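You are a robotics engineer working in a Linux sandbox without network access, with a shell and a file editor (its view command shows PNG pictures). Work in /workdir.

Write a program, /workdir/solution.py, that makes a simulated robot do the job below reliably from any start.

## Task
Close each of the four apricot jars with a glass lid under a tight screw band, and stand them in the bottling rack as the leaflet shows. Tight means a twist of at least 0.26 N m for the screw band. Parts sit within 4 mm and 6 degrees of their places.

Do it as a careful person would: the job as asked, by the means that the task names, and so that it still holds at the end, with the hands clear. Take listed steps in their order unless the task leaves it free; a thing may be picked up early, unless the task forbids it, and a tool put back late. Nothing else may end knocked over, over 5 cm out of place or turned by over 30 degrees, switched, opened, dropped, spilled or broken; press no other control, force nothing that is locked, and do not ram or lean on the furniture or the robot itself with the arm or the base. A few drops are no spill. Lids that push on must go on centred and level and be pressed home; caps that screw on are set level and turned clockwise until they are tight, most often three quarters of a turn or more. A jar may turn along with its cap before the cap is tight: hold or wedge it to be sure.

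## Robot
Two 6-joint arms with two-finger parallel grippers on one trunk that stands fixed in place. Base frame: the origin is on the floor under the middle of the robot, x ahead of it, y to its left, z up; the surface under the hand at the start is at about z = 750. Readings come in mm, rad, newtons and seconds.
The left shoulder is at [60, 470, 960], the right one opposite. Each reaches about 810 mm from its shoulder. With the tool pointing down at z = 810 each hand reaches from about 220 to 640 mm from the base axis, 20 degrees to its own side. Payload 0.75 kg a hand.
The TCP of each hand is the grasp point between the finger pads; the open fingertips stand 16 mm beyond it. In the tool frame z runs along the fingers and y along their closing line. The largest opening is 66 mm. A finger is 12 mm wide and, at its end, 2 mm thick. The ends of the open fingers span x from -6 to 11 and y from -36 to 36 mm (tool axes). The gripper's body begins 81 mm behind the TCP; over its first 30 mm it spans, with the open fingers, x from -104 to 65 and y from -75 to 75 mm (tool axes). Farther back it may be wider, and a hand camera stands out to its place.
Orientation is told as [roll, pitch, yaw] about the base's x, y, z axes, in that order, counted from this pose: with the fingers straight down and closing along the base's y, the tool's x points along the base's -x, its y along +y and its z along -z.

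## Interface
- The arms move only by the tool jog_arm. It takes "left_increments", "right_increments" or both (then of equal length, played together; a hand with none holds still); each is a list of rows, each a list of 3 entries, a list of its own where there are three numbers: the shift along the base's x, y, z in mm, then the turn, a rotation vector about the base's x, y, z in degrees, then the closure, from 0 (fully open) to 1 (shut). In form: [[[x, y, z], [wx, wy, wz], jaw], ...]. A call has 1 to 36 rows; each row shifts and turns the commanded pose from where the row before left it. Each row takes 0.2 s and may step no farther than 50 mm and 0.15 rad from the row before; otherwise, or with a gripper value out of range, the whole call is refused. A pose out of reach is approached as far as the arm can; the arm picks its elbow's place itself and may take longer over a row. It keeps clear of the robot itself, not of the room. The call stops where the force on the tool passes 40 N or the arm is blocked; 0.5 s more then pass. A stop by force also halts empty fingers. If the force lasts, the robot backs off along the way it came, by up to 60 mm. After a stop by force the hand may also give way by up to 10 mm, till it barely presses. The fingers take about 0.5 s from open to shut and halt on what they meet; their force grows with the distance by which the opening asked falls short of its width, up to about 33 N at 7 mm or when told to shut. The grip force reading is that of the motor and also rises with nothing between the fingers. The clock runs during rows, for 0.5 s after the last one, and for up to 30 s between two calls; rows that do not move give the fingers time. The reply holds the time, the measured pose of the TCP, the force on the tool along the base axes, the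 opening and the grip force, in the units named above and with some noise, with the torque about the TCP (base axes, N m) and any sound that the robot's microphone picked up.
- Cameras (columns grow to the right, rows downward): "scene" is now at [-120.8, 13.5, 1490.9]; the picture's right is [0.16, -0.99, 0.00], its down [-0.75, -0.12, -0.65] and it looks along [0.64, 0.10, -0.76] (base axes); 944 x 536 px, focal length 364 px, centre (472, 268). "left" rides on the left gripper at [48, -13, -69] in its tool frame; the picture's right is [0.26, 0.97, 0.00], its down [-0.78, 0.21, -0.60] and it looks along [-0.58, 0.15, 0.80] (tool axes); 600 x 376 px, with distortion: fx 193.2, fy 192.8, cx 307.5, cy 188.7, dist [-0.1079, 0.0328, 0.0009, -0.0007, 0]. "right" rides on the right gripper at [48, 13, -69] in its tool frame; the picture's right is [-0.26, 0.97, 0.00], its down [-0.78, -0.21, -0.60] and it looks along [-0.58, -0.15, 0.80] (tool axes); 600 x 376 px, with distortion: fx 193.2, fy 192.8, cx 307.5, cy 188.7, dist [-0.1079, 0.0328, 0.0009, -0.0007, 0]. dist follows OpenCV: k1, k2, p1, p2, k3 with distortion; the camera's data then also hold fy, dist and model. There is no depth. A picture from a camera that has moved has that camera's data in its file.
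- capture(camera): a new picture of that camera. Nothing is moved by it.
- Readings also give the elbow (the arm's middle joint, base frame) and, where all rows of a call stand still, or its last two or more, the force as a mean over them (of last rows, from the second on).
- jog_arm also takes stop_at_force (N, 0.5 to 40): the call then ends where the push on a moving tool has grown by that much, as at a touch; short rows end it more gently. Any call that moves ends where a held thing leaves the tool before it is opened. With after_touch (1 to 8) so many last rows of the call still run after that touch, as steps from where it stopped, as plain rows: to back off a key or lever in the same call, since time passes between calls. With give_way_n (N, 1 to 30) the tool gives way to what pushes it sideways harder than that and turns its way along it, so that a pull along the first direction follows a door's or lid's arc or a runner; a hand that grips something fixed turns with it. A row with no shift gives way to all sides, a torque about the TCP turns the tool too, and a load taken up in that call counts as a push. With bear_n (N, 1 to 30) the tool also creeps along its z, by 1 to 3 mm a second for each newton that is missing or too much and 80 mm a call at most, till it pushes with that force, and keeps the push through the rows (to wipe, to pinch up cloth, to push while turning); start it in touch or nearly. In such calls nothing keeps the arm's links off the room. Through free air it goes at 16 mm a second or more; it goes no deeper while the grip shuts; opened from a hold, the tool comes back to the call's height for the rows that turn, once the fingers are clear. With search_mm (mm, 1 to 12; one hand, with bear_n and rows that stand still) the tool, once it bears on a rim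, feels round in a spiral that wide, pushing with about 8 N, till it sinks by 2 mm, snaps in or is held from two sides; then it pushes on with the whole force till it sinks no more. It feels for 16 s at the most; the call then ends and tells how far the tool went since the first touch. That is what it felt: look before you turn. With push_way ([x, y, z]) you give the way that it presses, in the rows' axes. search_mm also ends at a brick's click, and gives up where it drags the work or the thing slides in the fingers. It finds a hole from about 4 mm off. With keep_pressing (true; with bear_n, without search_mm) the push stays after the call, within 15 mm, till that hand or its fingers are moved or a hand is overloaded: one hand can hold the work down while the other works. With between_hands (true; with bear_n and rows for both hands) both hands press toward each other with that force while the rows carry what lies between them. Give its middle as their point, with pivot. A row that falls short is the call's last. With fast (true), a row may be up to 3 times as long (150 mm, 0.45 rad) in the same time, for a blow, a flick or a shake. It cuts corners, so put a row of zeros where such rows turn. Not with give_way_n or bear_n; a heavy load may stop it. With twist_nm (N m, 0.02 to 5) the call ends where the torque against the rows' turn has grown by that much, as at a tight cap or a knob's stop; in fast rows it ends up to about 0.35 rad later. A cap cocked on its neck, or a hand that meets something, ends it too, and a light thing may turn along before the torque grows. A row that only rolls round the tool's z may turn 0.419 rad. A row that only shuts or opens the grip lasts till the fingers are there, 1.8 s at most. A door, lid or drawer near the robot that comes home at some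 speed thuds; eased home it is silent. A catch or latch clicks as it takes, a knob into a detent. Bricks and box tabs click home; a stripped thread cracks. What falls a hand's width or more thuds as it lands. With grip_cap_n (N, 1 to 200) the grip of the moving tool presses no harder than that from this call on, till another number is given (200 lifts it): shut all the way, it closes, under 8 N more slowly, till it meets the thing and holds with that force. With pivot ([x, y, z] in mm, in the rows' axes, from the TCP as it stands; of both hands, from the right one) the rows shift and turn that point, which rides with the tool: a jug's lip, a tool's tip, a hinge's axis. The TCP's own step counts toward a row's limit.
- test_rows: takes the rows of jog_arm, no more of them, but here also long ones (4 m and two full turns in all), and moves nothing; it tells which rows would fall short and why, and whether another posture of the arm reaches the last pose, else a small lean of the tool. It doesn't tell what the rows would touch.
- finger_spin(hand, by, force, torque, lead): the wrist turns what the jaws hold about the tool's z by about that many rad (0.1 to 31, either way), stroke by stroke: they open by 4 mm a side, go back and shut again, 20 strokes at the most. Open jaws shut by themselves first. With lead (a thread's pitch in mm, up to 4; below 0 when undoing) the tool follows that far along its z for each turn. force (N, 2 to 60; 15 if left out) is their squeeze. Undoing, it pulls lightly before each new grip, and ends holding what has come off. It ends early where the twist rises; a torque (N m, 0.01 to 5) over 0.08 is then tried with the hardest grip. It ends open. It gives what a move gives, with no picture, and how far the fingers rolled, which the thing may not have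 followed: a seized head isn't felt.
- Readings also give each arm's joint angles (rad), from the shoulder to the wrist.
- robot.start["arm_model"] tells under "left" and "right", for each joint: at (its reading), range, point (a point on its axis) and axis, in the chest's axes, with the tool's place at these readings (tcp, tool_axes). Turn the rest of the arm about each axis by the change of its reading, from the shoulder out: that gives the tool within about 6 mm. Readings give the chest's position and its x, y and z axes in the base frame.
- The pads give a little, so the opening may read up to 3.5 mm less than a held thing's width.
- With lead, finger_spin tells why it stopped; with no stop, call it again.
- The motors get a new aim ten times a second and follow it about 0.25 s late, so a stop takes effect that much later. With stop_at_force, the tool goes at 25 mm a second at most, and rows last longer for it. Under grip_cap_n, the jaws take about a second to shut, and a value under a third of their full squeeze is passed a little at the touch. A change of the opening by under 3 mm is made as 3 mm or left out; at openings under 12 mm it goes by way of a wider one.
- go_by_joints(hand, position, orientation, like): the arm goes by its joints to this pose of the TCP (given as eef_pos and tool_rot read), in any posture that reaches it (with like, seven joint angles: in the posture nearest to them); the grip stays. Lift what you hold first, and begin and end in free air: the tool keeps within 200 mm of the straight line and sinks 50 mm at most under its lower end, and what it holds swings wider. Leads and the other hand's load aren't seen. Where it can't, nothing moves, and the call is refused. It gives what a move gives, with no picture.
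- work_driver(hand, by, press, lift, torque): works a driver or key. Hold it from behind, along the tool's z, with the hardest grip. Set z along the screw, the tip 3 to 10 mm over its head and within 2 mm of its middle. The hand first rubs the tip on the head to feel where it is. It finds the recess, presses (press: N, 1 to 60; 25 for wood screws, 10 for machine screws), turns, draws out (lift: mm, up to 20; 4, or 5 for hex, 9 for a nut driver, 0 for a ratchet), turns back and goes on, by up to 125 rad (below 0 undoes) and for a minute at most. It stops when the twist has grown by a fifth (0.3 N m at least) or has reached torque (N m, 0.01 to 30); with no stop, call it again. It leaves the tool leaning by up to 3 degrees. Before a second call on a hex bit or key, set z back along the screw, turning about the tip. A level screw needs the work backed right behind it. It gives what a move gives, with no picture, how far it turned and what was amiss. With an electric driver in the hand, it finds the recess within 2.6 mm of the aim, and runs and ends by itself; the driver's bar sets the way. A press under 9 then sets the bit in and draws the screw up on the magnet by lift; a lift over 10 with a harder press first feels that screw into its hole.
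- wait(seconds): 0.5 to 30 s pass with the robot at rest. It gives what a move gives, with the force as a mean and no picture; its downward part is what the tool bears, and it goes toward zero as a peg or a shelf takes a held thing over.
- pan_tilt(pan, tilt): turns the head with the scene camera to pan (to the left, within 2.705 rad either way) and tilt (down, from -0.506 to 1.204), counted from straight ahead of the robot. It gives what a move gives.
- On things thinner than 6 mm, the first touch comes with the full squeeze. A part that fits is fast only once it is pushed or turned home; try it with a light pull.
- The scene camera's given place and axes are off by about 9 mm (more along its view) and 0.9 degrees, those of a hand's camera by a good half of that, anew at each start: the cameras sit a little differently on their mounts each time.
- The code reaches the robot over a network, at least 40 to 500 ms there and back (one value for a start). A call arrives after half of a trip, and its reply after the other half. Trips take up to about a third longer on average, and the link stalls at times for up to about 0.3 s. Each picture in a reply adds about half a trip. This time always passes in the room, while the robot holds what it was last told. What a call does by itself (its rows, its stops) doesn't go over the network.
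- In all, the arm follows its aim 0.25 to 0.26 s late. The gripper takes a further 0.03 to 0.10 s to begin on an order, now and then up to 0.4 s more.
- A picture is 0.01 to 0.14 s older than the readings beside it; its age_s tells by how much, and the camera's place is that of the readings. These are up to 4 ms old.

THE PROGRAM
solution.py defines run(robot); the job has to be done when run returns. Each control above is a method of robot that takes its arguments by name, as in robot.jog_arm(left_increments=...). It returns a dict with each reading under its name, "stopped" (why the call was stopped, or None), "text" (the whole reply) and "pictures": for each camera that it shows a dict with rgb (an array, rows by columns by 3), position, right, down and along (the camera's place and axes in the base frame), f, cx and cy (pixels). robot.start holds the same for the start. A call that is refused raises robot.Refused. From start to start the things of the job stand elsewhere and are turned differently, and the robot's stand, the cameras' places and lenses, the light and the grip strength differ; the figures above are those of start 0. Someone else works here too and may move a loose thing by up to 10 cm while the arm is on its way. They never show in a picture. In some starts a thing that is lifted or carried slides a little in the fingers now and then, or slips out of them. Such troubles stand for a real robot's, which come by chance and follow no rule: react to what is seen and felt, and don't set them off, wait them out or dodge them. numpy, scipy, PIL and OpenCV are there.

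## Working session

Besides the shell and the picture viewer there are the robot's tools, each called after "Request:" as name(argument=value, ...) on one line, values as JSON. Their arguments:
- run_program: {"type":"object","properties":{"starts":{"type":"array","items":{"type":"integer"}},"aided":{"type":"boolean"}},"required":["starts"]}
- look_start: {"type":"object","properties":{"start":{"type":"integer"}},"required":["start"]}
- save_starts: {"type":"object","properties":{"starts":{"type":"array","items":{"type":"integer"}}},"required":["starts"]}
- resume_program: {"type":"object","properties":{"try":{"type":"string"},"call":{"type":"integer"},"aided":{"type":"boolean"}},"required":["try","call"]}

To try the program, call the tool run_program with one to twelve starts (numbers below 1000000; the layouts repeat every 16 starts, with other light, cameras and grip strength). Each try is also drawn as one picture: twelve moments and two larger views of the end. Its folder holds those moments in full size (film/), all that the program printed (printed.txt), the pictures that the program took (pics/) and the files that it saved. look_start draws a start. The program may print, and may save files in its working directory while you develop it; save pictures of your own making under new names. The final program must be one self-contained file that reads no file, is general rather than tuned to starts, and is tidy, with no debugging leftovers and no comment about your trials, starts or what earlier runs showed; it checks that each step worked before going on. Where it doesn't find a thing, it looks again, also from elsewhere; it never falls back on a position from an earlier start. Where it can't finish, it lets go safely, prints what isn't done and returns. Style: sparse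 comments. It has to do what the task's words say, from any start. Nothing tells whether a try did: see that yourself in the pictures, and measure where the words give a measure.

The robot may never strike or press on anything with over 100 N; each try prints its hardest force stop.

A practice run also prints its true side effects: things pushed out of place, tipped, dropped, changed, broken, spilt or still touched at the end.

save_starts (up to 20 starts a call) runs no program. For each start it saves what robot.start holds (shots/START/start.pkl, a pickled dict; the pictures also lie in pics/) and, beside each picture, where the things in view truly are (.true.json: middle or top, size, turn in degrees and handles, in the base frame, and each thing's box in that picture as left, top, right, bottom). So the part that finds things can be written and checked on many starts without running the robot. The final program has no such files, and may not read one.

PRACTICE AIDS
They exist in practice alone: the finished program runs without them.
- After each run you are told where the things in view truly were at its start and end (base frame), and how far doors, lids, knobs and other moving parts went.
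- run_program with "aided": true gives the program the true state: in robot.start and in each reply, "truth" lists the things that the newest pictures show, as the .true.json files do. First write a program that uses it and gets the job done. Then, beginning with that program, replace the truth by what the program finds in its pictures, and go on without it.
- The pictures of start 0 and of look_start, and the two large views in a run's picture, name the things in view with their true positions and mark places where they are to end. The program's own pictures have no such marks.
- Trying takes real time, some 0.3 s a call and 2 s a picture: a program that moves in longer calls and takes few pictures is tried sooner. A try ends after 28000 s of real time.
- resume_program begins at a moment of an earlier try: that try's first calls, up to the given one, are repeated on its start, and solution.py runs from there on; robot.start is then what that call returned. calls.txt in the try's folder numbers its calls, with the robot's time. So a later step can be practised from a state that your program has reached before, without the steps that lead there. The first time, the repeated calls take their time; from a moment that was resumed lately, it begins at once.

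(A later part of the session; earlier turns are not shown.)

```bash
cd /workdir && ls && wc -l src/*.py && cat build.sh
```

```text
base.py
build.sh
ed.py
fv.py
geo.py
kin.py
last.sh
lay.py
lib.py
ly2.py
lying.py
mf.py
mont.py
mv.py
old
ortho.py
p5.py
p6.py
p7.py
p8.py
p9.py
pics
pnp.py
res.sh
rs.py
runs
rv.py
shots
sm.sh
solution.py
src
start0
sv.py
t.py
tab.py
tcal.py
tcol.py
tf.py
tfar.py
tfin.py
tfin2.py
tfin3.py
tj.py
tk.py
tp.py
tplan.py
tq.py
tre.py
ts.py
tst.py
tsv.py
tsw.py
tt.py
tz.py
v.py
  262 src/arm.py
  118 src/calib.py
  104 src/dev.py
  588 src/job.py
  287 src/parts.py
  240 src/plan.py
  195 src/vision.py
 1794 total
#!/bin/bash
# usage: build.sh [final | dev [extra files]]
cd /workdir
cat src/arm.py src/vision.py src/calib.py src/parts.py src/plan.py src/job.py > solution.py
if [ "$1" != final ]; then shift; cat src/dev.py "$@" >> solution.py; fi
python3 -c "import ast;ast.parse(open('solution.py').read())"
```

```bash
cd /workdir && cat src/job.py
```

```text
class Trouble(Exception):
    """A step did not work out."""


def require(condition, trouble):
    if not condition:
        raise Trouble(trouble)


STOPPED = "the arm was stopped"
STAGES = [OPEN, LIDDED, BANDED, CLOSED]
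TIGHT = 0.38
STROKE = np.radians(84)


class Job:
    def __init__(self, robot):
        self.robot = robot
        self.arms = left, right = Arm(robot, "left"), Arm(robot, "right")
        left.partner, right.partner = right, left
        self.room = self.eye = self.jar = self.askew = None
        self.racked = set()
        self.doubt = self.done = False
        self.strength = 10.5

    def travel(self, arm, p, R):
        for _ in range(4):
            plan = plan_travel(self.room, arm, p, R)
            require(plan, "no clear way for the %s arm" % arm.side)
            rise, route, fall = plan
            top = arm.p + rise * UP
            require(not rise or arm.move(top, rest=1), STOPPED)
            if arm.p[2] > top[2] - 8:
                break
        else:
            raise Trouble("the %s arm could not rise" % arm.side)
        for goal in route:
            require(arm.swing(goal), STOPPED)
        require(not fall or arm.move(p, R), STOPPED)

    def park(self, arm):
        p = arm.chain.shoulder + [250, 120 * arm.sign, 40]
        if np.linalg.norm(arm.p - p) < 40:
            return
        if self.room:
            self.travel(arm, p, arm.facing(p))
        else:
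            require(arm.swing(arm.posture(p, arm.facing(p))), STOPPED)

    def scene_view(self):
        time.sleep(0.25)
        view = View(self.robot.capture(camera="scene")["pictures"]["scene"])
        if self.eye:
            view.p, view.R = self.eye
            view.balance(board_colour(view, self.room.board))
        return view

    def find_fixtures(self):
        for pan, tilt in ((0, 0.85), (0.25, 0.75), (-0.25, 0.75), (0, 0.95)):
            self.robot.pan_tilt(pan=pan, tilt=tilt)
            view = self.scene_view()
            board, board_share = find_board(view)
            rack, rack_share = find_rack(view, board)
            if min(board_share, rack_share) > 0.45:
                self.room, self.eye = Room(board, rack), (view.p, view.R)
                self.room.span = table_span(view, board)
                return
        raise Trouble("the board and the rack were not found")

    def calibration_views(self, arm):
        """Pictures of the board and the rack from varied postures of one arm."""
        board, rack, side = self.room.board, self.room.rack.p, arm.sign
        corner, far, near = (board.p + board.R @ [x, y * side, 0] for x, y in ((-110, 300), (100, 300), (-150, 60)))
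        views = []
        for target, tilt, spin, z in ((corner, 0, 0, 925), (far, 20, 0, 915), (corner, 15, -70, 930), (rack, 25, -70, 930),
                                      (near, 0, -130, 925), (rack, 0, 0, 1010), (rack, 30, 0, 915), (rack, 25, 70, 930),
                                      (near, 0, 135, 920), (rack, 48, 20, 915), (rack, 65, 0, 915)):
            R = arm.facing(target, tilt, spin * side)
            ray, eye = R @ [-0.28, 0.07 * side, 0.96], R @ arm.mount[0]
            p = target - eye + ray * max((z - target[2] + eye[2]) / ray[2], -330) * [1, 1, 0]
            p[2] = z
            inward = unit((arm.chain.shoulder - p) * [1, 1, 0])
            p = next((p + s * inward for s in range(0, 400, 20) if arm.posture(p + s * inward, R) is not None), None)
            if p is not None and self.room.clearance(arm, p, R) > 20 and plan_travel(self.room, arm, p, R):
                self.travel(arm, p, R)
                views.append(arm.look())
        self.park(arm)
        return views

    def prepare(self):
        self.room = self.eye = None
        for arm in self.arms:
            self.park(arm)
        self.find_fixtures()
        self.survey()
        fixtures = [self.room.board, self.room.rack]
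        views = [view for arm in self.arms for view in self.calibration_views(arm)]
        require(np.median(calibrate(self.arms, views, fixtures)) > 0.4, "the arms could not be calibrated")
        for arm in self.arms:
            arm.read(arm.reply)
        view = self.scene_view()
        sight(view, fixtures, 12, 1, (12, 8, 6, 4, 3, 2.5), 10)
        self.eye = view.p, view.R

    def in_rack(self):
        return [Part(CLOSED, self.room.cup(i)) for i in self.racked]

    def check_rack(self, view):
        """Follows the rack if someone has moved it."""
        mask, rack = view.clear.copy(), self.room.rack
        for jar in self.in_rack():
            jar.hide(view)
        share = settle(view, Fixture(rack_shape, rack.p, rack.R), 2, 1, (3, 2.5))
        if share < 0.35:
            view.clear = mask.copy()
            found, better = find_rack(view, self.room.board)
            if better > share + 0.1 and np.linalg.norm(found.p - rack.p) > 6:
                self.room.rack = found
        view.clear = mask

    def survey(self):
        """Finds everything anew, with both arms out of the way."""
        for arm in self.arms:
            self.park(arm)
        room, view = self.room, self.scene_view()
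        grid = plan_grid([room.board.p[0] - 40, room.board.p[1]], 320, 640, 4, BOARD)
        keep_to_table(view, room.board, room.span)
        room.cloth = find_cloth(view, grid)
        self.check_rack(view)
        for cup in sorted(self.racked):
            if not self.jar and Part(CLOSED, room.cup(cup)).cover().likeness(view) < 0.35:
                self.racked.remove(cup)
                self.jar, self.doubt = Part(CLOSED, room.cup(cup)), True
        room.parts = self.in_rack()
        for jar in room.parts:
            jar.hide(view)
        if self.jar:
            here = best_fit(view, [self.jar], 6)
            if here.score < 0.6 or np.linalg.norm(here.p - self.jar.p) > 10:
                found = find_parts(view, self.jar.kind, room.board, grid, 1, 0.8) if self.jar.kind.cover else []
                self.jar, self.doubt = found[0] if found else self.jar, True
        for part in filter(None, (self.jar, self.askew)):
            room.parts.append(part)
            part.hide(view)
        stage = STAGES.index(self.jar.kind) if self.jar else -1
        missing = {kind: 4 - len(self.racked) - (stage >= used) for kind, used in ((OPEN, 0), (BAND, 2), (LID, 1))}
        for least_score in (1.0, 0.6):
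            for kind in missing:
                found = find_parts(view, kind, room.board, grid, missing[kind], least_score)
                missing[kind] -= len(found)
                room.parts += found

    def search(self, kind):
        """Goes over the table with the hands' cameras. Gives each part of a kind that is new."""
        room = self.room
        for arm in self.arms:
            for x, y, spin in ((330, 100, 0), (500, 150, 0), (450, 400, -50), (400, 450, 30), (260, 200, -70)):
                p = np.array([x, y * arm.sign, 950.0])
                R = arm.facing(p, 10, spin * arm.sign)
                if not plan_travel(room, arm, p, R):
                    continue
                self.travel(arm, p, R)
                view = arm.look()
                keep_to_table(view, room.board, room.span)
                for part in room.parts:
                    part.hide(view)
                for part in find_parts(view, kind, room.board, plan_grid(p, 260, 260, 4, BOARD), 2, 0.9):
                    if part.p[0] < room.board.p[0] + 260:
                        yield part
            self.park(arm)

    def choose(self, kind, place, spare):
        """The next part of a kind to fetch, or None. Where the head sees none, the hands look for one."""
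        if not any(part.kind is kind and part not in spare for part in self.room.parts):
            self.room.parts += itertools.islice(self.search(kind), 1)
        return most_urgent(self.room, self.arms, kind, place, spare)

    def inspect(self, arm, part):
        """Looks at a resting part with a hand's camera and corrects its pose. Gives how far it was off, in mm."""
        view = arm.look()
        if arm.held:
            self.measure_hold(arm, view).hide(view)
        found = best_fit(view, [part], 7)
        if found.score < 1.2:
            grid = plan_grid(part.p, 111, 111, 3, self.room.level_at(part.p))
            mask = view.clear.copy()
            for neighbour in self.room.parts:
                if neighbour is not part and neighbour.kind.tone == part.kind.tone:
                    neighbour.hide(view)
            found = max([found] + find_parts(view, part.kind, self.room.board, grid, 1, 0.6), key=lambda guess: guess.score)
            view.clear = mask
        found = best_fit(view, [found], 2)
        require(found.score > 0.7, "the %s is not where it was" % part.kind.name)
        change = np.linalg.norm(found.p - part.p) + 30 * np.linalg.norm(found.axis - part.axis)
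        part.p, part.axis, part.score = found.p, found.axis, found.score
        return change

    def check_hold(self, arm):
        require(arm.width > arm.held.kind.widths[0], "the %s slipped out" % arm.held.kind.name)

    def measure_hold(self, arm, view):
        """Finds how the held part sits in the fingers, where it may slide and pivot. Gives it in the base frame."""
        self.check_hold(arm)
        part = arm.held.carried_to(arm.p, arm.R)
        pads = min((arm.point([0, 0, 8]) - part.p) @ part.axis, part.kind.top - 3)

        def fit(guess, slide, degrees, blur, doubt):
            about_pads = np.kron(np.eye(2), arm.R.T) @ carried(pads * guess.axis)
            play = np.array([slide, 0.5, slide, 0.3, np.radians(degrees) * LEVER, 0.3])
            found = guess.fitted(view, about_pads.T @ np.diag(play ** -2) @ about_pads, blur)
            found.score -= doubt
            return found

        guesses = [fit(part, 0.25, 0.1, 2, 0), fit(part, 3, 0.1, 6, 0.06)]
        if part.kind in STAGES:
            guesses += [fit(Part(part.kind, part.p - slide * part.axis, part.axis), 4, 3, 6, 0.2) for slide in (12, 24)]
        for angle in np.radians(np.arange(-30, 31, 10)):
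            guess = fit(part.pivoted(pads, arm.R[:, 1], angle), 2, 6, 4, 0.12)
            guess.score -= 0.4 * np.linalg.norm(guess.axis - part.axis)
            if (view.p - guess.p) @ guess.axis > 0 or part.kind in STAGES:
                guesses.append(guess)
        found = max(guesses, key=lambda guess: guess.score)
        if found.score > 0.7:
            arm.held, part = in_frame(found, arm.p, arm.R), found
        return part

    def approach(self, part, place, spare):
        """Brings a hand just over a part, looking twice. Gives the grasp."""
        kind = part.kind
        for _ in range(4):
            grasp = plan_grasp(self.room, self.arms, part, place, spare)
            require(grasp, "the %s is out of reach" % kind.name)
            arm, planned = grasp.arm, Part(kind, part.p, part.axis)
            self.park(arm.partner)
            if abs(arm.width - kind.opening) > 2:
                arm.grip(kind.opening)
            self.travel(arm, grasp.p + (grasp.depth + 42) * grasp.way, grasp.R)
            if self.inspect(arm, part) > 9:
                continue
            swivel = turn(cross(planned.axis, part.axis))
            offset, R = swivel @ (grasp.p - planned.p), swivel @ grasp.R
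            require(arm.close_in(part.p + offset, R, grasp.way, [grasp.depth + 14]), STOPPED)
            if self.inspect(arm, part) < 5:
                grasp.p, grasp.R = part.p + offset, R
                return grasp
            arm.move(arm.p + 30 * grasp.way)
        raise Trouble("the %s keeps moving" % kind.name)

    def pick(self, part, place, spare=()):
        """Takes a part so that it can be stood at a place. Gives the arm that holds it."""
        kind, grasp = part.kind, self.approach(part, place, spare)
        arm = grasp.arm
        require(arm.close_in(grasp.p, grasp.R, grasp.way, np.linspace(grasp.depth + 4, 0, 3 + (grasp.depth > 30))), STOPPED)
        require(np.linalg.norm(arm.p - grasp.p) < 6, "the fingers did not get round the %s" % kind.name)
        for _ in range(3):
            if arm.grip(0) < kind.widths[1] or kind is not LID:
                break
            arm.grip(kind.opening)
            arm.move(arm.p + 2.5 * part.axis, rest=2)
        require(kind.widths[0] < arm.width < kind.widths[1], "the fingers missed the %s" % kind.name)
        arm.held = in_frame(part, arm.p, arm.R)
        arm.held.p[1] = 0
        self.room.parts.remove(part)
        self.lift(arm, part)
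        self.measure_hold(arm, arm.look())
        return arm

    def way_in(self, arm, part, strength):
        """A free level move toward the shoulder, if need be, that eases its load to about this strength."""
        needed = 48 * (abs(arm.chain.weight(arm.q)[1]) - strength) * (part.kind in STAGES)
        inward = unit((arm.chain.shoulder - part.p) * [1, 1, 0])
        for share, angle in itertools.product((1, 0.8, 0.6, 0.4), np.radians([0, 20, -20, 40, -40, 55, -55])):
            way = turn(UP * angle) @ inward * share * needed / np.cos(angle)
            if needed > 0 and self.room.thing_gap(part.p - 30 * UP + np.outer([0.5, 0.75, 1], way), 29, ()).min() > 8:
                return way
        return np.zeros(3)

    def lift(self, arm, part):
        """The shoulder can't raise a jar at full stretch, so that is drawn nearer on its way up."""
        start, way = arm.p, self.way_in(arm, part, self.strength)
        require(arm.move(start + way + 35 * UP, step=12 if way.any() else 20, rest=1), STOPPED)
        if arm.p[2] < start[2] + 12:
            self.strength -= 0.4
            raise Trouble("the %s could not be lifted" % part.kind.name)
        way = self.way_in(arm, arm.held.carried_to(arm.p, arm.R), self.strength - 0.8)
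        require(not way.any() or arm.move(arm.p + way + 8 * UP, step=12), STOPPED)

    def carry(self, arm, place, spare=()):
        """Brings the held part near a place, to where the hand's camera sees past it onto that place."""
        kind = arm.held.kind
        placing = plan_placing(self.room, arm, arm.held, place, spare)
        require(placing, "the %s can't be set down there" % kind.name)
        views = [(placing.p + height * UP, placing.R) for height in (56, 46)]
        if kind in (LID, BAND):
            lean = np.arccos(-placing.R[2, 2])
            axes = [placing.R @ turn([0, -max(np.radians(tilt) - lean, 0), 0]) for tilt in (20, 30, 10, 40)]
            views = [(place - R @ [38, 0, 68], R) for R in axes]
        for p, R in views:
            if plan_travel(self.room, arm, p, R):
                return self.travel(arm, p, R)
        raise Trouble("no clear way for the %s" % kind.name)

    def lower(self, arm, place, stages):
        """Brings the held part upright and in line at these heights over a place. Gives how far it is off at the last."""
        R = axes_along(arm.R @ arm.held.axis).T @ arm.R
        require(arm.posture(place - R @ arm.held.p, R) is not None, "the %s has turned in the fingers" % arm.held.kind.name)
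        require(arm.close_in(place, R, UP, stages, arm.held.p), STOPPED)
        self.check_hold(arm)
        return arm.point(arm.held.p) - place - stages[-1] * UP

    def seat(self, arm, place, stages, play, rim):
        """Lowers the held part into a seat; where it lands on the rim, tries round about. Gives whether it went in."""
        heights = []
        ring = [place] + [place + play * turn(UP * angle)[0] for angle in np.radians([0, 180, 60, 240, 120, 300])]
        for spot in ring:
            heights.append(self.lower(arm, spot, stages[-2:] if heights else stages)[2])
            if heights[-1] < max(rim, heights[0] - 4):
                return True
            arm.lag[2] = 0
        return self.lower(arm, ring[np.argmin(heights)], stages[-2:])[2] < rim + 1.5

    def let_go(self, arm):
        part, arm.held = arm.held, None
        depth = part.kind.top + (part.p - [0, 0, 16]) @ part.axis if part else 40
        arm.grip(min(66, part.kind.opening + 6) if part else 66)
        way = ways_out(arm.R[None])[0]
        any(arm.move(arm.p + (depth + clear) * way, step=20) for clear in (32, 10))

    def stand(self, arm, place):
        """Stands the held part on a level place."""
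        self.carry(arm, place)
        self.measure_hold(arm, arm.look())
        miss = self.lower(arm, place, (20, 6, -2))
        require(miss[2] < 12, "the %s did not come down" % arm.held.kind.name)

    def shift(self, parts, near):
        """Moves one of some parts to a free place near a point."""
        for part in parts:
            for _, place in free_places(self.room, part.kind, near(part), [])[:30:3]:
                if plan_grasp(self.room, self.arms, part, place, []):
                    arm = self.pick(part, place)
                    self.stand(arm, place)
                    return self.let_go(arm)
        raise Trouble("a part is out of reach")

    def bring_nearer(self, kind):
        parts = [part for part in self.room.parts if part.kind is kind and part is not self.jar]
        require(parts, "no %s was found" % kind.name)
        self.shift(parts, lambda part: [340, 120 * np.sign(part.p[1])])

    def make_room(self):
        parts = [part for part in self.room.parts if part.kind is not CLOSED and np.linalg.norm(part.p - STATION) < 200]
        require(parts, "there is no free place to work")
        parts.sort(key=lambda part: np.linalg.norm(part.p - STATION))
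        self.shift(parts, lambda part: [340, 320 * np.sign(part.p[1])])

    def fetch_jar(self):
        station = choose_station(self.room, self.arms, [self.jar])
        if station is None:
            return self.make_room()
        jar = self.jar or self.choose(OPEN, station, [])
        if not jar:
            return self.bring_nearer(OPEN)
        arm = self.pick(jar, station)
        self.jar = Part(jar.kind, station)
        self.stand(arm, station)
        self.let_go(arm)
        self.room.parts.append(self.jar)
        self.inspect(arm, self.jar)

    def put_on(self, kind):
        """Sets a lid or a band on the jar, or sets it on anew if it lies askew."""
        jar = self.jar
        part = self.askew or self.choose(kind, jar.p + 46 * UP, [jar])
        if not part:
            return self.bring_nearer(kind)
        arm = self.pick(part, jar.p + 46 * UP, [jar])
        self.askew = None
        for _ in range(3):
            self.carry(arm, jar.p + 46 * UP, [jar])
            if self.inspect(arm, jar) < 15:
                break
        stages, rim = ((36, 20, 10, -1), 5.5) if kind is LID else ((38, 24, 15, -1), 7)
        require(self.seat(arm, jar.p + 46 * UP, stages, 2.2, rim), "the %s does not go on" % kind.name)
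        self.let_go(arm)
        require(self.check_cover(arm, kind), "the %s did not stay on" % kind.name)

    def find_cover(self, arm, kind, height):
        view, cover = arm.look(), Part(kind, self.jar.p + height * UP)
        return max((cover.fitted(view, freedom(5, 3, 6), blur) for blur in (3, 8)), key=lambda guess: guess.score)

    def check_cover(self, arm, kind):
        """Gives whether a lid or a band is on the jar, and notes whether it sits right."""
        cover = self.find_cover(arm, kind, 46)
        if cover.score < 0.8:
            return False
        offset = cover.p - self.jar.p
        seated = np.hypot(*offset[:2]) < 3.5 and offset[2] < 52 and cover.tilt < 8
        self.askew = None if seated else cover
        self.jar.kind = STAGES[(kind is BAND) + int(seated)]
        return True

    def review(self):
        """Looks closely at the jar in work, to tell where it is and how far it has got."""
        jar, self.doubt, self.askew = self.jar, False, None
        views = [(arm, arm.facing(jar.p, tilt)) for tilt in (0, 20, 40, 60) for arm in self.arms]
        for arm, R in views:
            p = jar.p + 50 * UP - R @ [0, 0, 60]
            if plan_travel(self.room, arm, p, R):
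                self.travel(arm, p, R)
                break
        else:
            return
        for jar.kind in (CLOSED if jar.kind is CLOSED else BANDED, LIDDED, OPEN):
            with contextlib.suppress(Trouble):
                self.inspect(arm, jar)
                if jar.kind is CLOSED:
                    return self.note_if_racked()
                if jar.kind is OPEN or self.check_cover(arm, jar.kind.cover):
                    return
        self.jar = None

    def centre_on_band(self, arm):
        band = self.find_cover(arm, BAND, 44)
        require(band.score > 0.45 and np.linalg.norm(band.p - self.jar.cover().p) < 15, "the jar is not where it was")
        self.jar.p = np.r_[band.p[:2], self.jar.p[2]]

    def hold_jar(self, hold):
        jar, holder, offset = self.jar, hold.arm, hold.p - self.jar.p
        holder.grip(66)
        self.travel(holder, hold.p + 60 * hold.way + 10 * UP, hold.R)
        self.centre_on_band(holder)
        require(holder.close_in(jar.p + offset, hold.R, hold.way, (44, 24, 8, 0)), STOPPED)
        require(holder.grip(0) > 52, "the fingers missed the jar")

    def is_tight(self, arm):
        """Tries the band with a steady twist, read both from the wrist's torque and from how far the wrist lags."""
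        for degrees in (3, 4.5, 6):
            arm.roll(arm.q[5] - arm.sign * np.radians(degrees), rest=3)
            if min(arm.reply[arm.side + "_wrist_torque"][2], 9 * abs(arm.aim[5] - arm.q[5])) > TIGHT:
                return True
        return False

    def screw(self, arm, toward_holder):
        """Turns the band till it is tight, in strokes that keep the hand's wide sides away from the other hand."""
        R = np.array([toward_holder, cross(toward_holder, UP), -UP]).T
        arm.grip(66)
        self.travel(arm, self.jar.p + 100 * UP, R)
        self.centre_on_band(arm)
        p = self.jar.p + 55 * UP
        require(arm.close_in(p, R, UP, (22, 10, 0)), STOPPED)
        middle = arm.q[5]
        for _ in range(12):
            require(arm.roll(middle + arm.sign * STROKE / 2), STOPPED)
            if np.linalg.norm(arm.p - p) > 2:
                require(arm.close_in(p, turn(cross(arm.R[:, 2], -UP)) @ arm.R, UP, [0]), STOPPED)
            require(52 < arm.grip(0) < 59, "the fingers missed the band")
            if not arm.roll(middle - arm.sign * STROKE / 2, twist_nm=0.4) and self.is_tight(arm):
                return
            arm.grip(66)
        raise Trouble("the band does not get tight")

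    def tighten(self):
        jar = self.jar
        hold = plan_screwing(self.room, self.arms, jar.p, [jar])
        holder, turner = hold.arm, hold.arm.partner
        try:
            self.hold_jar(hold)
            self.screw(turner, unit(hold.way * [1, 1, 0]))
        finally:
            turner.grip(66)
            turner.move(turner.p + 48 * UP, step=20)
            holder.grip(66)
            holder.move(holder.p + 55 * hold.way, step=20)
        band = self.find_cover(turner, BAND, 40)
        require(band.score > 0.8 and band.tilt < 8, "the band is not on straight")
        jar.kind, jar.p = CLOSED, np.r_[band.p[:2], jar.p[2]]
        self.park(turner)

    def note_if_racked(self):
        for cup in range(4):
            if self.jar and self.jar.tilt < 5 and np.linalg.norm(self.jar.p - self.room.cup(cup)) < 9:
                self.racked.add(cup)
                self.jar = None

    def rack_jar(self):
        room, jar = self.room, self.jar
        cup = min(set(range(4)) - self.racked)
        arm = self.pick(jar, room.cup(cup))
        self.carry(arm, room.cup(cup))
        view = arm.look()
        self.measure_hold(arm, view).hide(view)
        for other in self.in_rack():
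            other.hide(view)
        rack = Fixture(rack_shape, room.rack.p, room.rack.R)
        if settle(view, rack, 3, 1, (8, 6, 4, 3, 2.5)) > 0.2:
            room.rack = rack
        else:
            require(match(view, rack_shape, rack.p, rack.R, 2.5)[3].sum() < 60, "the rack is not where it was")
        require(self.seat(arm, room.cup(cup), (48, 40, 34, 16), 3.5, 7), "the jar did not go into its cup")
        self.lower(arm, room.cup(cup), [-1])
        jar.p = room.cup(cup)
        self.let_go(arm)
        room.parts.append(jar)
        band = self.find_cover(arm, BAND, 40)
        require(band.score > 0.7 and np.linalg.norm(band.p - jar.cover().p) < 9, "the jar does not stand in its cup")
        self.note_if_racked()

    def step(self):
        """Looks at the table and does what is due next."""
        self.survey()
        if self.jar and self.doubt:
            self.review()
            self.survey()
        jar, self.doubt = self.jar, False
        if len(self.racked) == 4:
            self.done = True
        elif self.askew:
            self.put_on(self.askew.kind)
        elif jar and jar.kind is CLOSED and jar.tilt < 5:
            self.rack_jar()
        elif not jar or jar.tilt > 5 or not plan_screwing(self.room, self.arms, jar.p, [jar]):
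            self.fetch_jar()
        elif jar.kind is BANDED:
            self.tighten()
        else:
            self.put_on(LID if jar.kind is OPEN else BAND)

    def put_down(self, arm):
        """Stands the held part on a free place, or failing that lowers it where it is."""
        kind = arm.held.kind
        for _ in range(3):
            with contextlib.suppress(Trouble, self.robot.Refused):
                part = self.measure_hold(arm, arm.look()) if arm.width > kind.widths[0] else None
                if part and part.p[2] - kind.half > self.room.level_at(part.p) + 8:
                    arm.move(arm.p + 25 * UP, step=12)
                    place = choose_rest(self.room, arm, arm.held)
                    require(place is not None, "there is no free place")
                    self.stand(arm, place)
                break
            self.room.whim += 0.4
        else:
            any(arm.move([*arm.p[:2], BOARD + height], stop_at_force=12) or arm.reply["stopped"] for height in (16, 50, 90))
        if self.jar and kind is self.jar.kind:
            self.jar = Part(kind, arm.point(arm.held.p))
            self.jar.p[2] = self.room.level_at(self.jar.p) + kind.half

    def hands_off(self):
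        """Lets go of everything safely and clears the table."""
        self.arms[0].order(self.robot.wait, seconds=0.5)
        for arm in sorted(self.arms, key=lambda arm: -arm.p[2]):
            if arm.held:
                self.put_down(arm)
            if arm.held or arm.p[2] < 900:
                self.let_go(arm)
        for arm in self.arms:
            for _ in range(3):
                try:
                    self.park(arm)
                    break
                except Trouble:
                    inward = unit((arm.chain.shoulder - arm.p) * [1, 1, 0])
                    if not any(arm.move(arm.p + 40 * UP + back * inward) for back in (10, 40)):
                        arm.follow([arm.q - [0, 0.1, 0, 0, 0, 0]])

    def work(self):
        ready, troubles, in_a_row = False, [], 0
        while not self.done and len(troubles) < 24 and in_a_row < 6:
            try:
                if not ready:
                    self.prepare()
                    ready = True
                self.room.whim = 0.25 * in_a_row
                self.step()
                in_a_row = 0
            except (Trouble, self.robot.Refused) as trouble:
                troubles.append(trouble)
                in_a_row, self.doubt = in_a_row + 1, True
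                self.hands_off()
        self.hands_off()
        if len(self.racked) < 4:
            print("Not done: %d of the 4 jars are not closed and in the rack, because %s." % (4 - len(self.racked), troubles[-1]))


def run(robot):
    Job(robot).work()
```

```bash
cd /workdir && cat src/arm.py src/vision.py
```

```text
import contextlib
import copy
import itertools
import time

import cv2
import numpy as np
from scipy.spatial import cKDTree
from scipy.spatial.transform import Rotation

UP = np.array([0.0, 0.0, 1.0])
TOOL_DOWN = np.diag([-1.0, 1.0, -1.0])
JOINTS = [0, 1, 3, 4, 5, 6]
FINGER_OUTLINE = np.array([(9, 4, 18), (9, -1, 18), (-8, -1, 18), (-8, 4, 18), (20, 20, -25), (-22, -1, -35)], float)


def turn(vector):
    return cv2.Rodrigues(np.asarray(vector, float))[0]


def turn_of(matrix):
    return Rotation.from_matrix(matrix).as_rotvec()


def unit(v):
    return v / (np.linalg.norm(v, axis=-1, keepdims=True) + 1e-12)


def cross(a, b):
    return a[..., [1, 2, 0]] * b[..., [2, 0, 1]] - a[..., [2, 0, 1]] * b[..., [1, 2, 0]]


class Chain:
    """Kinematics of one arm."""

    def __init__(self, model, chest):
        self.at = np.array(model["at"])[JOINTS]
        self.low, self.high = np.array(model["range"])[JOINTS].T
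        self.points = np.array(model["point"])[JOINTS] + chest
        self.axes = unit(np.array(model["axis"])[JOINTS])
        self.tcp = np.array(model["tcp"]) + chest
        self.tool = Rotation.from_matrix(np.array(model["tool_axes"]).T).as_matrix()
        self.shoulder = self.points[1]

    def frames(self, q):
        R, t = np.eye(3), np.zeros(3)
        points, axes = np.empty((6, 3)), np.empty((6, 3))
        for i, point in enumerate(self.points):
            points[i], axes[i] = R @ point + t, R @ self.axes[i]
            R = R @ turn(self.axes[i] * (q[i] - self.at[i]))
            t = points[i] - R @ point
        return R @ self.tcp + t, R @ self.tool, points, axes

    def pose(self, q):
        return self.frames(q)[:2]

    def solve(self, p, R, q, offset=0):
        for _ in range(40):
            p1, R1, points, axes = self.frames(q)
            miss = np.r_[p - p1, 200 * turn_of(R @ R1.T)]
            if np.abs(miss).max() < 0.02:
                break
            J = np.vstack([cross(axes, p1 - points).T, 200 * axes.T])
            step = np.linalg.solve(J.T @ J + 4 * np.eye(6), J.T @ miss)
            q = np.clip(q + step * min(1, 0.3 / np.abs(step).max()), self.low + offset + 0.01, self.high + offset - 0.01)
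        return q, np.abs(miss).max() < 0.5

    def weight(self, q, load=0.0):
        """Rough gravity torque on each joint, N m, with a load in kg."""
        p, R, points, axes = self.frames(q)
        moment = np.zeros((6, 3))
        for last, mass, middle in ((1, 0.8, (points[1] + points[2]) / 2), (2, 1.0, (points[2] + points[4]) / 2),
                                   (4, 0.9, (points[4] + p) / 2 - 20 * R[:, 2]), (4, load, p)):
            moment[:last + 1] += mass * cross(middle - points[:last + 1], -UP)
        return 0.00981 * (moment * axes).sum(1)


class Arm:
    """One arm, steered by the true pose of its tool against the friction of its joints."""

    def __init__(self, robot, side):
        self.robot, self.side = robot, side
        self.sign = 1 if side == "left" else -1
        self.chain = Chain(robot.start["arm_model"][side], np.array(robot.start["chest position"]))
        self.trim = np.zeros(12)
        self.white = np.array([5, 0.04, 0.12])
        self.partner = self.held = None
        self.jaw, self.lag = 0.0, np.zeros(3)
        self.read(robot.start)
        self.aim = self.q + self.lead(self.q, 0)
        view = View(robot.start["pictures"][side])
        self.mount = (view.p - self.p) @ self.R, self.R.T @ view.R

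    def read(self, reply):
        self.reply = reply
        p = np.array(reply[self.side + "_eef_pos"], float)
        R = Rotation.from_euler("xyz", reply[self.side + "_tool_rot"]).as_matrix() @ TOOL_DOWN
        self.q = self.chain.solve(p, R, np.array(reply[self.side + "_joint angles"])[JOINTS])[0]
        self.width = reply[self.side + "_grip_width"]
        self.p, self.R = self.pose(self.q)

    def pose(self, q):
        return self.chain.pose(q + self.trim[:6] / LEVER)

    def camera(self, q):
        """The true pose of the hand's camera at these joint readings, and its twist for each trim."""
        p, R, points, axes = self.chain.frames(q + self.trim[:6] / LEVER)
        place, axes_in_tool = twisted(*self.mount, self.trim[6:])
        eye = p + R @ place
        joints = np.vstack([cross(axes, eye - points).T / LEVER, axes.T])
        return eye, R @ axes_in_tool, np.hstack([joints, np.kron(np.eye(2), R)])

    def view_of(self, picture):
        view = View(picture)
        R = view.R @ self.mount[1].T
        view.arm, view.q = self, self.chain.solve(view.p - R @ self.mount[0], R, self.q)[0]
        view.balance(self.white)
        self.locate(view)
        return view

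    def locate(self, view):
        """Gives a view its camera's true pose and masks the fingers in it."""
        view.p, view.R, _ = self.camera(view.q)
        view.clear[:] = 1
        p, R = self.pose(view.q)
        for side in (-1, 1):
            corners = view.pixels((FINGER_OUTLINE + [0, self.width / 2, 0]) * [1, side, 1] @ R.T + p)
            rays = corners[[0, 2]] + 900 * unit(corners[4:] - corners[[0, 2]])
            cv2.fillConvexPoly(view.clear, cv2.convexHull(np.int32(np.vstack([corners[:4], rays]))), 0)

    def look(self):
        time.sleep(0.25)
        view = self.view_of(self.robot.capture(camera=self.side)["pictures"][self.side])
        self.q = view.q
        self.p, self.R = self.pose(self.q)
        return view

    def solve(self, p, R, seed):
        offset = self.trim[:6] / LEVER
        q, found = self.chain.solve(p, R, seed + offset, offset)
        return q - offset, found and q[2] > 0.25

    def posture(self, p, R):
        """Joint readings for a pose with the forearm rolled as little as may be, or None."""
        away, ahead = p - self.chain.shoulder, R[:, 2] - R[:, 0]
        heading = np.arctan2(away[1], away[0])
        spin = (np.arctan2(ahead[1], ahead[0]) - heading + np.pi) % (2 * np.pi) - np.pi
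        for bend in (1.0, -0.7):
            q, found = self.solve(p, R, np.array([-self.sign * heading, 0.5, 1.2, 0, bend, self.sign * 0.92 * spin]))
            if found and abs(q[3]) < 1.75:
                return q
        return None

    def lead(self, q, way):
        """How far the aim has to lead each joint, against gravity and friction, to move it one way (+1, -1 or 0)."""
        weight = self.chain.weight(q, self.held.kind.mass if self.held else 0)
        friction = np.array([1.8, 10.5 + 1.15 * abs(weight[1]), 6.2, 1, 2.2, 1.2])
        return (way * friction - weight * [0, 3.0, 1.7, 0, 5.5, 0]) / 1000

    def facing(self, p, tilt=0.0, spin=0.0):
        """Tool axes at p: fingers leaning away from the shoulder by tilt, turned about the vertical by spin."""
        away = np.asarray(p)[:2] - self.chain.shoulder[:2]
        heading = np.arctan2(away[1], away[0]) + np.radians(spin)
        return turn(UP * heading) @ turn([0, -np.radians(tilt), 0]) @ TOOL_DOWN

    def order(self, control, **arguments):
        """Runs one of the robot's controls. Gives whether it ran to its end."""
        reply = control(**arguments)
        for arm in (self, self.partner):
            arm.read(reply)
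        if reply["stopped"]:
            self.aim = self.q
        elif "out of reach" in reply["text"]:
            self.aim = self.q + self.lead(self.q, 0)
        else:
            return True
        return False

    def jog(self, rows, rest=0, **options):
        rows = rows + [[[0, 0, 0], [0, 0, 0], self.jaw]] * rest
        return self.order(self.robot.jog_arm, **{self.side + "_increments": rows}, **options)

    def steer(self, aim):
        """Takes a new aim for the joints. Gives the rows that lead there."""
        (p0, R0), (p1, R1), self.aim = self.chain.pose(self.aim), self.chain.pose(aim), aim
        shift, spin = p1 - p0, turn_of(R1 @ R0.T)
        n = int(max(np.linalg.norm(shift) / 49, np.linalg.norm(spin) / 0.147)) + 1
        return [[(shift / n).tolist(), np.degrees(spin / n).tolist(), self.jaw]] * n

    def follow(self, path, rest=0, **options):
        """Plays joint waypoints, taking up each joint's dead band where it turns round."""
        q = self.q
        while path:
            rows = []
            while path and len(rows) < 27:
                goal = path.pop(0)
                moving = np.abs(goal - q) > 0.0005
                rows += self.steer(np.where(moving, goal + self.lead(goal, np.sign(goal - q)), self.aim))
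                q = np.where(moving, goal, q)
            if not self.jog(rows, 0 if path else rest, **options):
                return False
        return True

    def swing(self, goal, splits=2):
        """Goes straight through joint space."""
        if not self.follow([self.q + 0.02 * (goal - self.q)]):
            return False
        before, self.aim, self.lag = self.aim, goal + self.lead(goal, np.sign(goal - self.q)), np.zeros(3)
        p, R = self.chain.pose(self.aim)
        angles = Rotation.from_matrix(R @ TOOL_DOWN).as_euler("xyz")
        try:
            return self.order(self.robot.go_by_joints, hand=self.side, position=p.tolist(), orientation=angles.tolist(),
                              like=np.insert(goal, 2, 0).tolist())
        except self.robot.Refused:
            self.aim = before
            return splits > 0 and self.swing((self.q + goal) / 2, splits - 1) and self.swing(goal, splits - 1)

    def roll(self, angle, rest=0, **options):
        """Turns the last joint alone, as near to an angle as its range allows."""
        others = self.aim[:5]
        goal = np.r_[self.q[:5], np.clip(angle, self.chain.low[5] + 0.06, self.chain.high[5] - 0.06)]
        count = int(abs(goal[5] - self.q[5]) / 0.14) + 1
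        free = self.follow(list(np.linspace(self.q, goal, count + 1)[1:]), rest, **options)
        if "torque" in (self.reply["stopped"] or ""):
            self.aim = np.r_[others, self.q[5]]
        return free

    def line(self, p, R, step=30.0):
        """Joint waypoints of a straight move that slows toward its end."""
        shift, spin = p - self.p, turn_of(R @ self.R.T)
        n = int(max(np.linalg.norm(shift) / step, np.linalg.norm(spin) / 0.12)) + 1
        parts = list(np.arange(1, n) / n) + ([1 - 0.35 / n, 1 - 0.08 / n] if n > 1 else []) + [1]
        q, path = self.q, []
        for s in parts:
            q, found = self.solve(self.p + s * shift, turn(s * spin) @ self.R, q)
            if not found:
                return None
            path.append(q)
        return path

    def move(self, p, R=None, step=30.0, rest=0, **options):
        path = self.line(np.asarray(p, float), self.R if R is None else R, step)
        return bool(path) and self.follow(path, rest, **options)

    def point(self, tip):
        return self.p + self.R @ tip

    def close_in(self, target, R, way, stages, tip=(0, 0, 0)):
        """Brings a point of the tool toward a target in stages, each of which makes up for the last one's miss."""
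        for back in stages:
            if not self.move(target + back * way + self.lag - R @ tip, R, 14, rest=2):
                return False
            miss = target + back * way - self.point(tip)
            self.lag = np.clip(self.lag + 0.8 * miss, -5, 5)
        return True

    def grip(self, opening):
        """Works the fingers, with each joint aimed at the middle of its dead band so that it doesn't creep."""
        rows = self.steer(self.q + self.lead(self.q, 0))
        self.jaw = float(np.clip(1 - opening / 66, 0, 1))
        self.jog(rows, rest=2)
        return self.width


LEVER = 200.0


def twisted(p, R, twist):
    """A pose shifted by twist[:3] and turned in place by twist[3:] / LEVER."""
    return p + twist[:3], turn(twist[3:] / LEVER) @ R


def twist_between(p0, R0, p1, R1):
    return np.r_[p1 - p0, LEVER * turn_of(R1 @ R0.T)]


def ramp(x, low, high):
    return np.clip((x - low) / (high - low), 0, 1)


TONES = {
    "board": lambda light, red, yellow: ramp(red + yellow, 0.33, -0.02),
    "bright": lambda light, red, yellow: ramp(light - 1.5 * (red + yellow), -0.7, 0.1),
    "metal": lambda light, red, yellow: ramp(0.4 * red + yellow, 0.01, -0.11),
    "dark": lambda light, red, yellow: -1.5 * np.exp(light),
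    "rim": lambda light, red, yellow: 3 * light,
    "orange": lambda light, red, yellow: ramp(red + 0.3 * yellow, 0.2, 0.48) * ramp(red - np.minimum(0.4 * yellow, 0.385), -0.08, 0),
    "syrup": lambda light, red, yellow: 0.7 * (light + red + yellow),
    "gold": lambda light, red, yellow: ramp(yellow - 1.6 * red, -0.05, 0.15) * ramp(yellow, 0.15, 0.5),
    "green": lambda light, red, yellow: ramp(red, -0.02, -0.18) * ramp(yellow, 0.22, 0.1),
    "khaki": lambda light, red, yellow: ramp(yellow - 1.6 * red, 0.05, 0.15) * ramp(yellow, 0.5, 0.35),
    "any": lambda light, red, yellow: np.dstack([1.5 * light, 4 * red, 2.5 * yellow]),
    "faint": lambda light, red, yellow: np.dstack([3 * light, 8 * red, 5 * yellow]),
}


class View:
    """A picture with its camera. Colours are log ratios, counted from the colour of the board."""

    def __init__(self, picture):
        self.rgb = np.asarray(picture["rgb"])
        self.p = np.array(picture["position"], float)
        self.R = Rotation.from_matrix(np.array([picture["right"], picture["down"], picture["along"]]).T).as_matrix()
        self.focal = np.array([picture["f"], picture.get("fy", picture["f"])])
        self.middle = np.array([picture["cx"], picture["cy"]])
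        self.lens = picture.get("dist", [0] * 5)
        r, g, b = cv2.split(np.log(cv2.GaussianBlur(self.rgb.astype(np.float32), (0, 0), 0.7) + 4))
        self.raw = np.dstack([g, r - g, g - b])
        self.clear = np.ones(g.shape, np.uint8)
        self.balance(np.array([5, 0.04, 0.12]))

    def balance(self, white):
        self.white, self.tones = white, {}

    def tone(self, name):
        if name not in self.tones:
            self.tones[name] = TONES[name](*cv2.split(self.raw - np.float32(self.white))).astype(np.float32)
        return self.tones[name]

    def pixels(self, points):
        local = (points - self.p) @ self.R
        xy = local[..., :2] / np.maximum(local[..., 2:], 1e-3)
        xy = xy * np.minimum(1, 4 / (np.linalg.norm(xy, axis=-1, keepdims=True) + 1e-9))
        x, y, rr = xy[..., 0], xy[..., 1], (xy ** 2).sum(-1)
        k1, k2, p1, p2, k3 = self.lens
        gain = 1 + rr * (k1 + rr * (k2 + rr * k3))
        return self.middle + self.focal * np.stack([x * gain + 2 * p1 * x * y + p2 * (rr + 2 * x * x),
                                                    y * gain + 2 * p2 * x * y + p1 * (rr + 2 * y * y)], -1)

    def at(self, image, pixels):
        grid = np.clip(pixels, -9, 9999).astype(np.float32)
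        return cv2.remap(image, grid if grid.ndim == 3 else grid[None], None, cv2.INTER_LINEAR)

    def edges(self, outline, tone, reach):
        """For outline points (point, tangent, outward): pixels to the edge, its strength, and pixels per mm."""
        points, along, outward = outline.transpose(1, 0, 2)
        spot = self.pixels(points)
        slope = np.stack([self.pixels(points + 0.1 * e) - spot for e in np.eye(3)], -1) * 10
        tangent = unit(np.einsum("nij,nj->ni", slope, along))
        normal = tangent[:, ::-1] * [1, -1]
        gain = np.einsum("ni,nij->nj", normal, slope)
        side = np.where((gain * outward).sum(1) < 0, -1, 1)[:, None]
        normal, gain = normal * side, gain * side
        steps = np.arange(-int(2 * reach) - 4, int(2 * reach) + 5) / 2
        line = spot[:, None] + steps[:, None] * normal[:, None]
        profile = sum(self.at(self.tone(tone), line + s * tangent[:, None]) for s in (-1.5, 0, 1.5)) / 3
        inner, centre, outer = profile[:, :-6], profile[:, 3:-3], profile[:, 6:]
        if profile.ndim == 3:
            strength = np.linalg.norm(inner - outer, axis=2)
        elif tone == "rim":
            strength = 2 * centre - inner - outer - 0.5 * np.abs(inner - outer)
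        else:
            strength = inner - outer
        steps, rows = steps[3:-3], np.arange(len(spot))
        usable = self.at(self.clear, line)
        usable = (usable[:, :-6] & usable[:, 6:]) > 0
        merit = np.minimum(strength, 0.4 + 0.2 * strength) * np.exp(-0.5 * (steps / reach) ** 2) * usable
        best = merit[:, 1:-1].argmax(1) + 1
        for _ in range(2):
            best = np.clip(best + np.sign(strength[rows, best + 1] - strength[rows, best - 1]).astype(int)
                           * (np.maximum(strength[rows, best + 1], strength[rows, best - 1]) > strength[rows, best]),
                           1, len(steps) - 2)
        before, peak, after = (strength[rows, best + k] for k in (-1, 0, 1))
        offset = steps[best] + 0.25 * np.clip((after - before) / (2 * peak - before - after + 1e-6), -1, 1)
        seen = usable[:, len(steps) // 2]
        found = ramp(peak, 0.08, 0.3) * seen * usable[rows, best] * (peak >= np.maximum(before, after))
        return offset, found, gain, seen


def circle(radius, height, count=32, middle=(0, 0)):
    angle = (np.arange(count) + 0.5) * 2 * np.pi / count
    out = np.stack([np.cos(angle), np.sin(angle), 0 * angle], 1)
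    return np.stack([radius * out + [*middle, height], cross(UP, out), out], 1)


def stroke(a, b, outward, count):
    a, b = np.asarray(a, float), np.asarray(b, float)
    points = a + (np.arange(count)[:, None] + 0.5) / count * (b - a)
    return np.stack(np.broadcast_arrays(points, unit(b - a), np.asarray(outward, float)), 1)


def slab(half_x, half_y, top, eye, spacing):
    """The top edges of a flat box: those whose side face shows from eye, and the others."""
    parts = [np.zeros((0, 3, 3))], [np.zeros((0, 3, 3))]
    for out, half, length in (([1, 0, 0], half_x, half_y), ([-1, 0, 0], half_x, half_y),
                              ([0, 1, 0], half_y, half_x), ([0, -1, 0], half_y, half_x)):
        out = np.array(out, float)
        middle, along = half * out + UP * top, cross(UP, out) * length
        parts[int(eye @ out < half)].append(stroke(middle - along, middle + along, out, int(2 * length / spacing)))
    return np.vstack(parts[0]), np.vstack(parts[1])


def contour(profile, eye, count=36):
    """The outline of a convex round body with this (radius, height) profile, as seen from eye."""
    profile = np.array([(0, profile[0][1]), *profile, (0, profile[-1][1])], float)
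    normals = unit(np.diff(profile, axis=0)[:, ::-1] * [1, -1])
    out = circle(1, 0, count)[:, 2]
    facing = [nr * (out @ eye - r) + nh * (eye[2] - h) > 0 for (r, h), (nr, nh) in zip(profile, normals)]
    parts = []
    for i in range(1, len(normals)):
        (r, h), (nr, nh) = profile[i], normals[i]
        ring = circle(r, h, count)
        ring[:, 2] = ring[:, 0] - UP * profile[:, 1].mean()
        parts.append(ring[facing[i - 1] != facing[i]])
        grazing = (r - nh * (eye[2] - h) / nr) / (np.hypot(*eye[:2]) + 1e-9) if nr > 0.01 else 2
        for side in (-1, 1) if abs(grazing) < 1 else ():
            angle = np.arctan2(eye[1], eye[0]) + side * np.arccos(grazing)
            way, (r1, h1) = np.array([np.cos(angle), np.sin(angle), 0]), profile[i + 1]
            parts.append(stroke(r * way + h * UP, r1 * way + h1 * UP, nr * way + nh * UP, int((h1 - h) / 6) + 1))
    return np.vstack(parts)


def board_shape(eye):
    return list(zip(("bright", "board"), slab(150, 370, 0, eye, 8)))


def rack_shape(eye):
    return [("metal", np.vstack(slab(88, 88, 3.8, eye, 8))),
            ("rim", np.vstack([circle(33.7, 31.5, 28, cup) for cup in CUPS]))]


def fingers_shape(eye):
    """The ends of the open fingers, in the tool's frame."""
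    edges = np.vstack([stroke([8.2, 36.6, 13], [13.5, 47.1, -12], [1, 1, 0], 16),
                       stroke([-3.2, 33.3, 13], [-16.1, 36.6, -24], [-1, -1, 0], 20),
                       stroke([-0.6, 33, 16], [6.1, 33, 16], UP, 4)])
    return [("dark", np.vstack([edges, edges * [1, -1, 1]]))]


CUPS = [(x, y) for x in (45, -45) for y in (-45, 45)]


def match(view, shape, p, R, reach):
    """Edges near a body's outline: their offsets, weights, pixels per twist of the body, and which are in view."""
    found = []
    for tone, outline in shape((view.p - p) @ R):
        if len(outline):
            outline = outline @ R.T
            lever = outline[:, 0].copy()
            outline[:, 0] += p
            offset, weight, gain, seen = view.edges(outline, tone, reach)
            found.append((offset, weight, np.hstack([gain, cross(lever, gain) / LEVER]), seen))
    return [np.concatenate(part) for part in zip(*found)]


def align(view, shape, p, R, expected, stiffness, reaches):
    """Moves a body till its outline lies on the picture's edges; stiffness ties it to the expected pose."""
    for reach in reaches:
        offset, weight, gain, seen = match(view, shape, p, R, reach)
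        pull, step = twist_between(p, R, *expected), np.zeros(6)
        for scale in (reach / 2, reach / 3, reach / 4):
            w = weight / (1 + ((offset - gain @ step) / scale) ** 2) / max(1, scale) ** 2
            firmness = (gain.T * w) @ gain + stiffness
            step = np.linalg.solve(firmness, (gain.T * w) @ offset + stiffness @ pull)
        p, R = twisted(p, R, step)
    hits = (weight * np.exp(-0.5 * (offset - gain @ step) ** 2)).sum()
    return p, R, hits, seen.sum(), firmness
```

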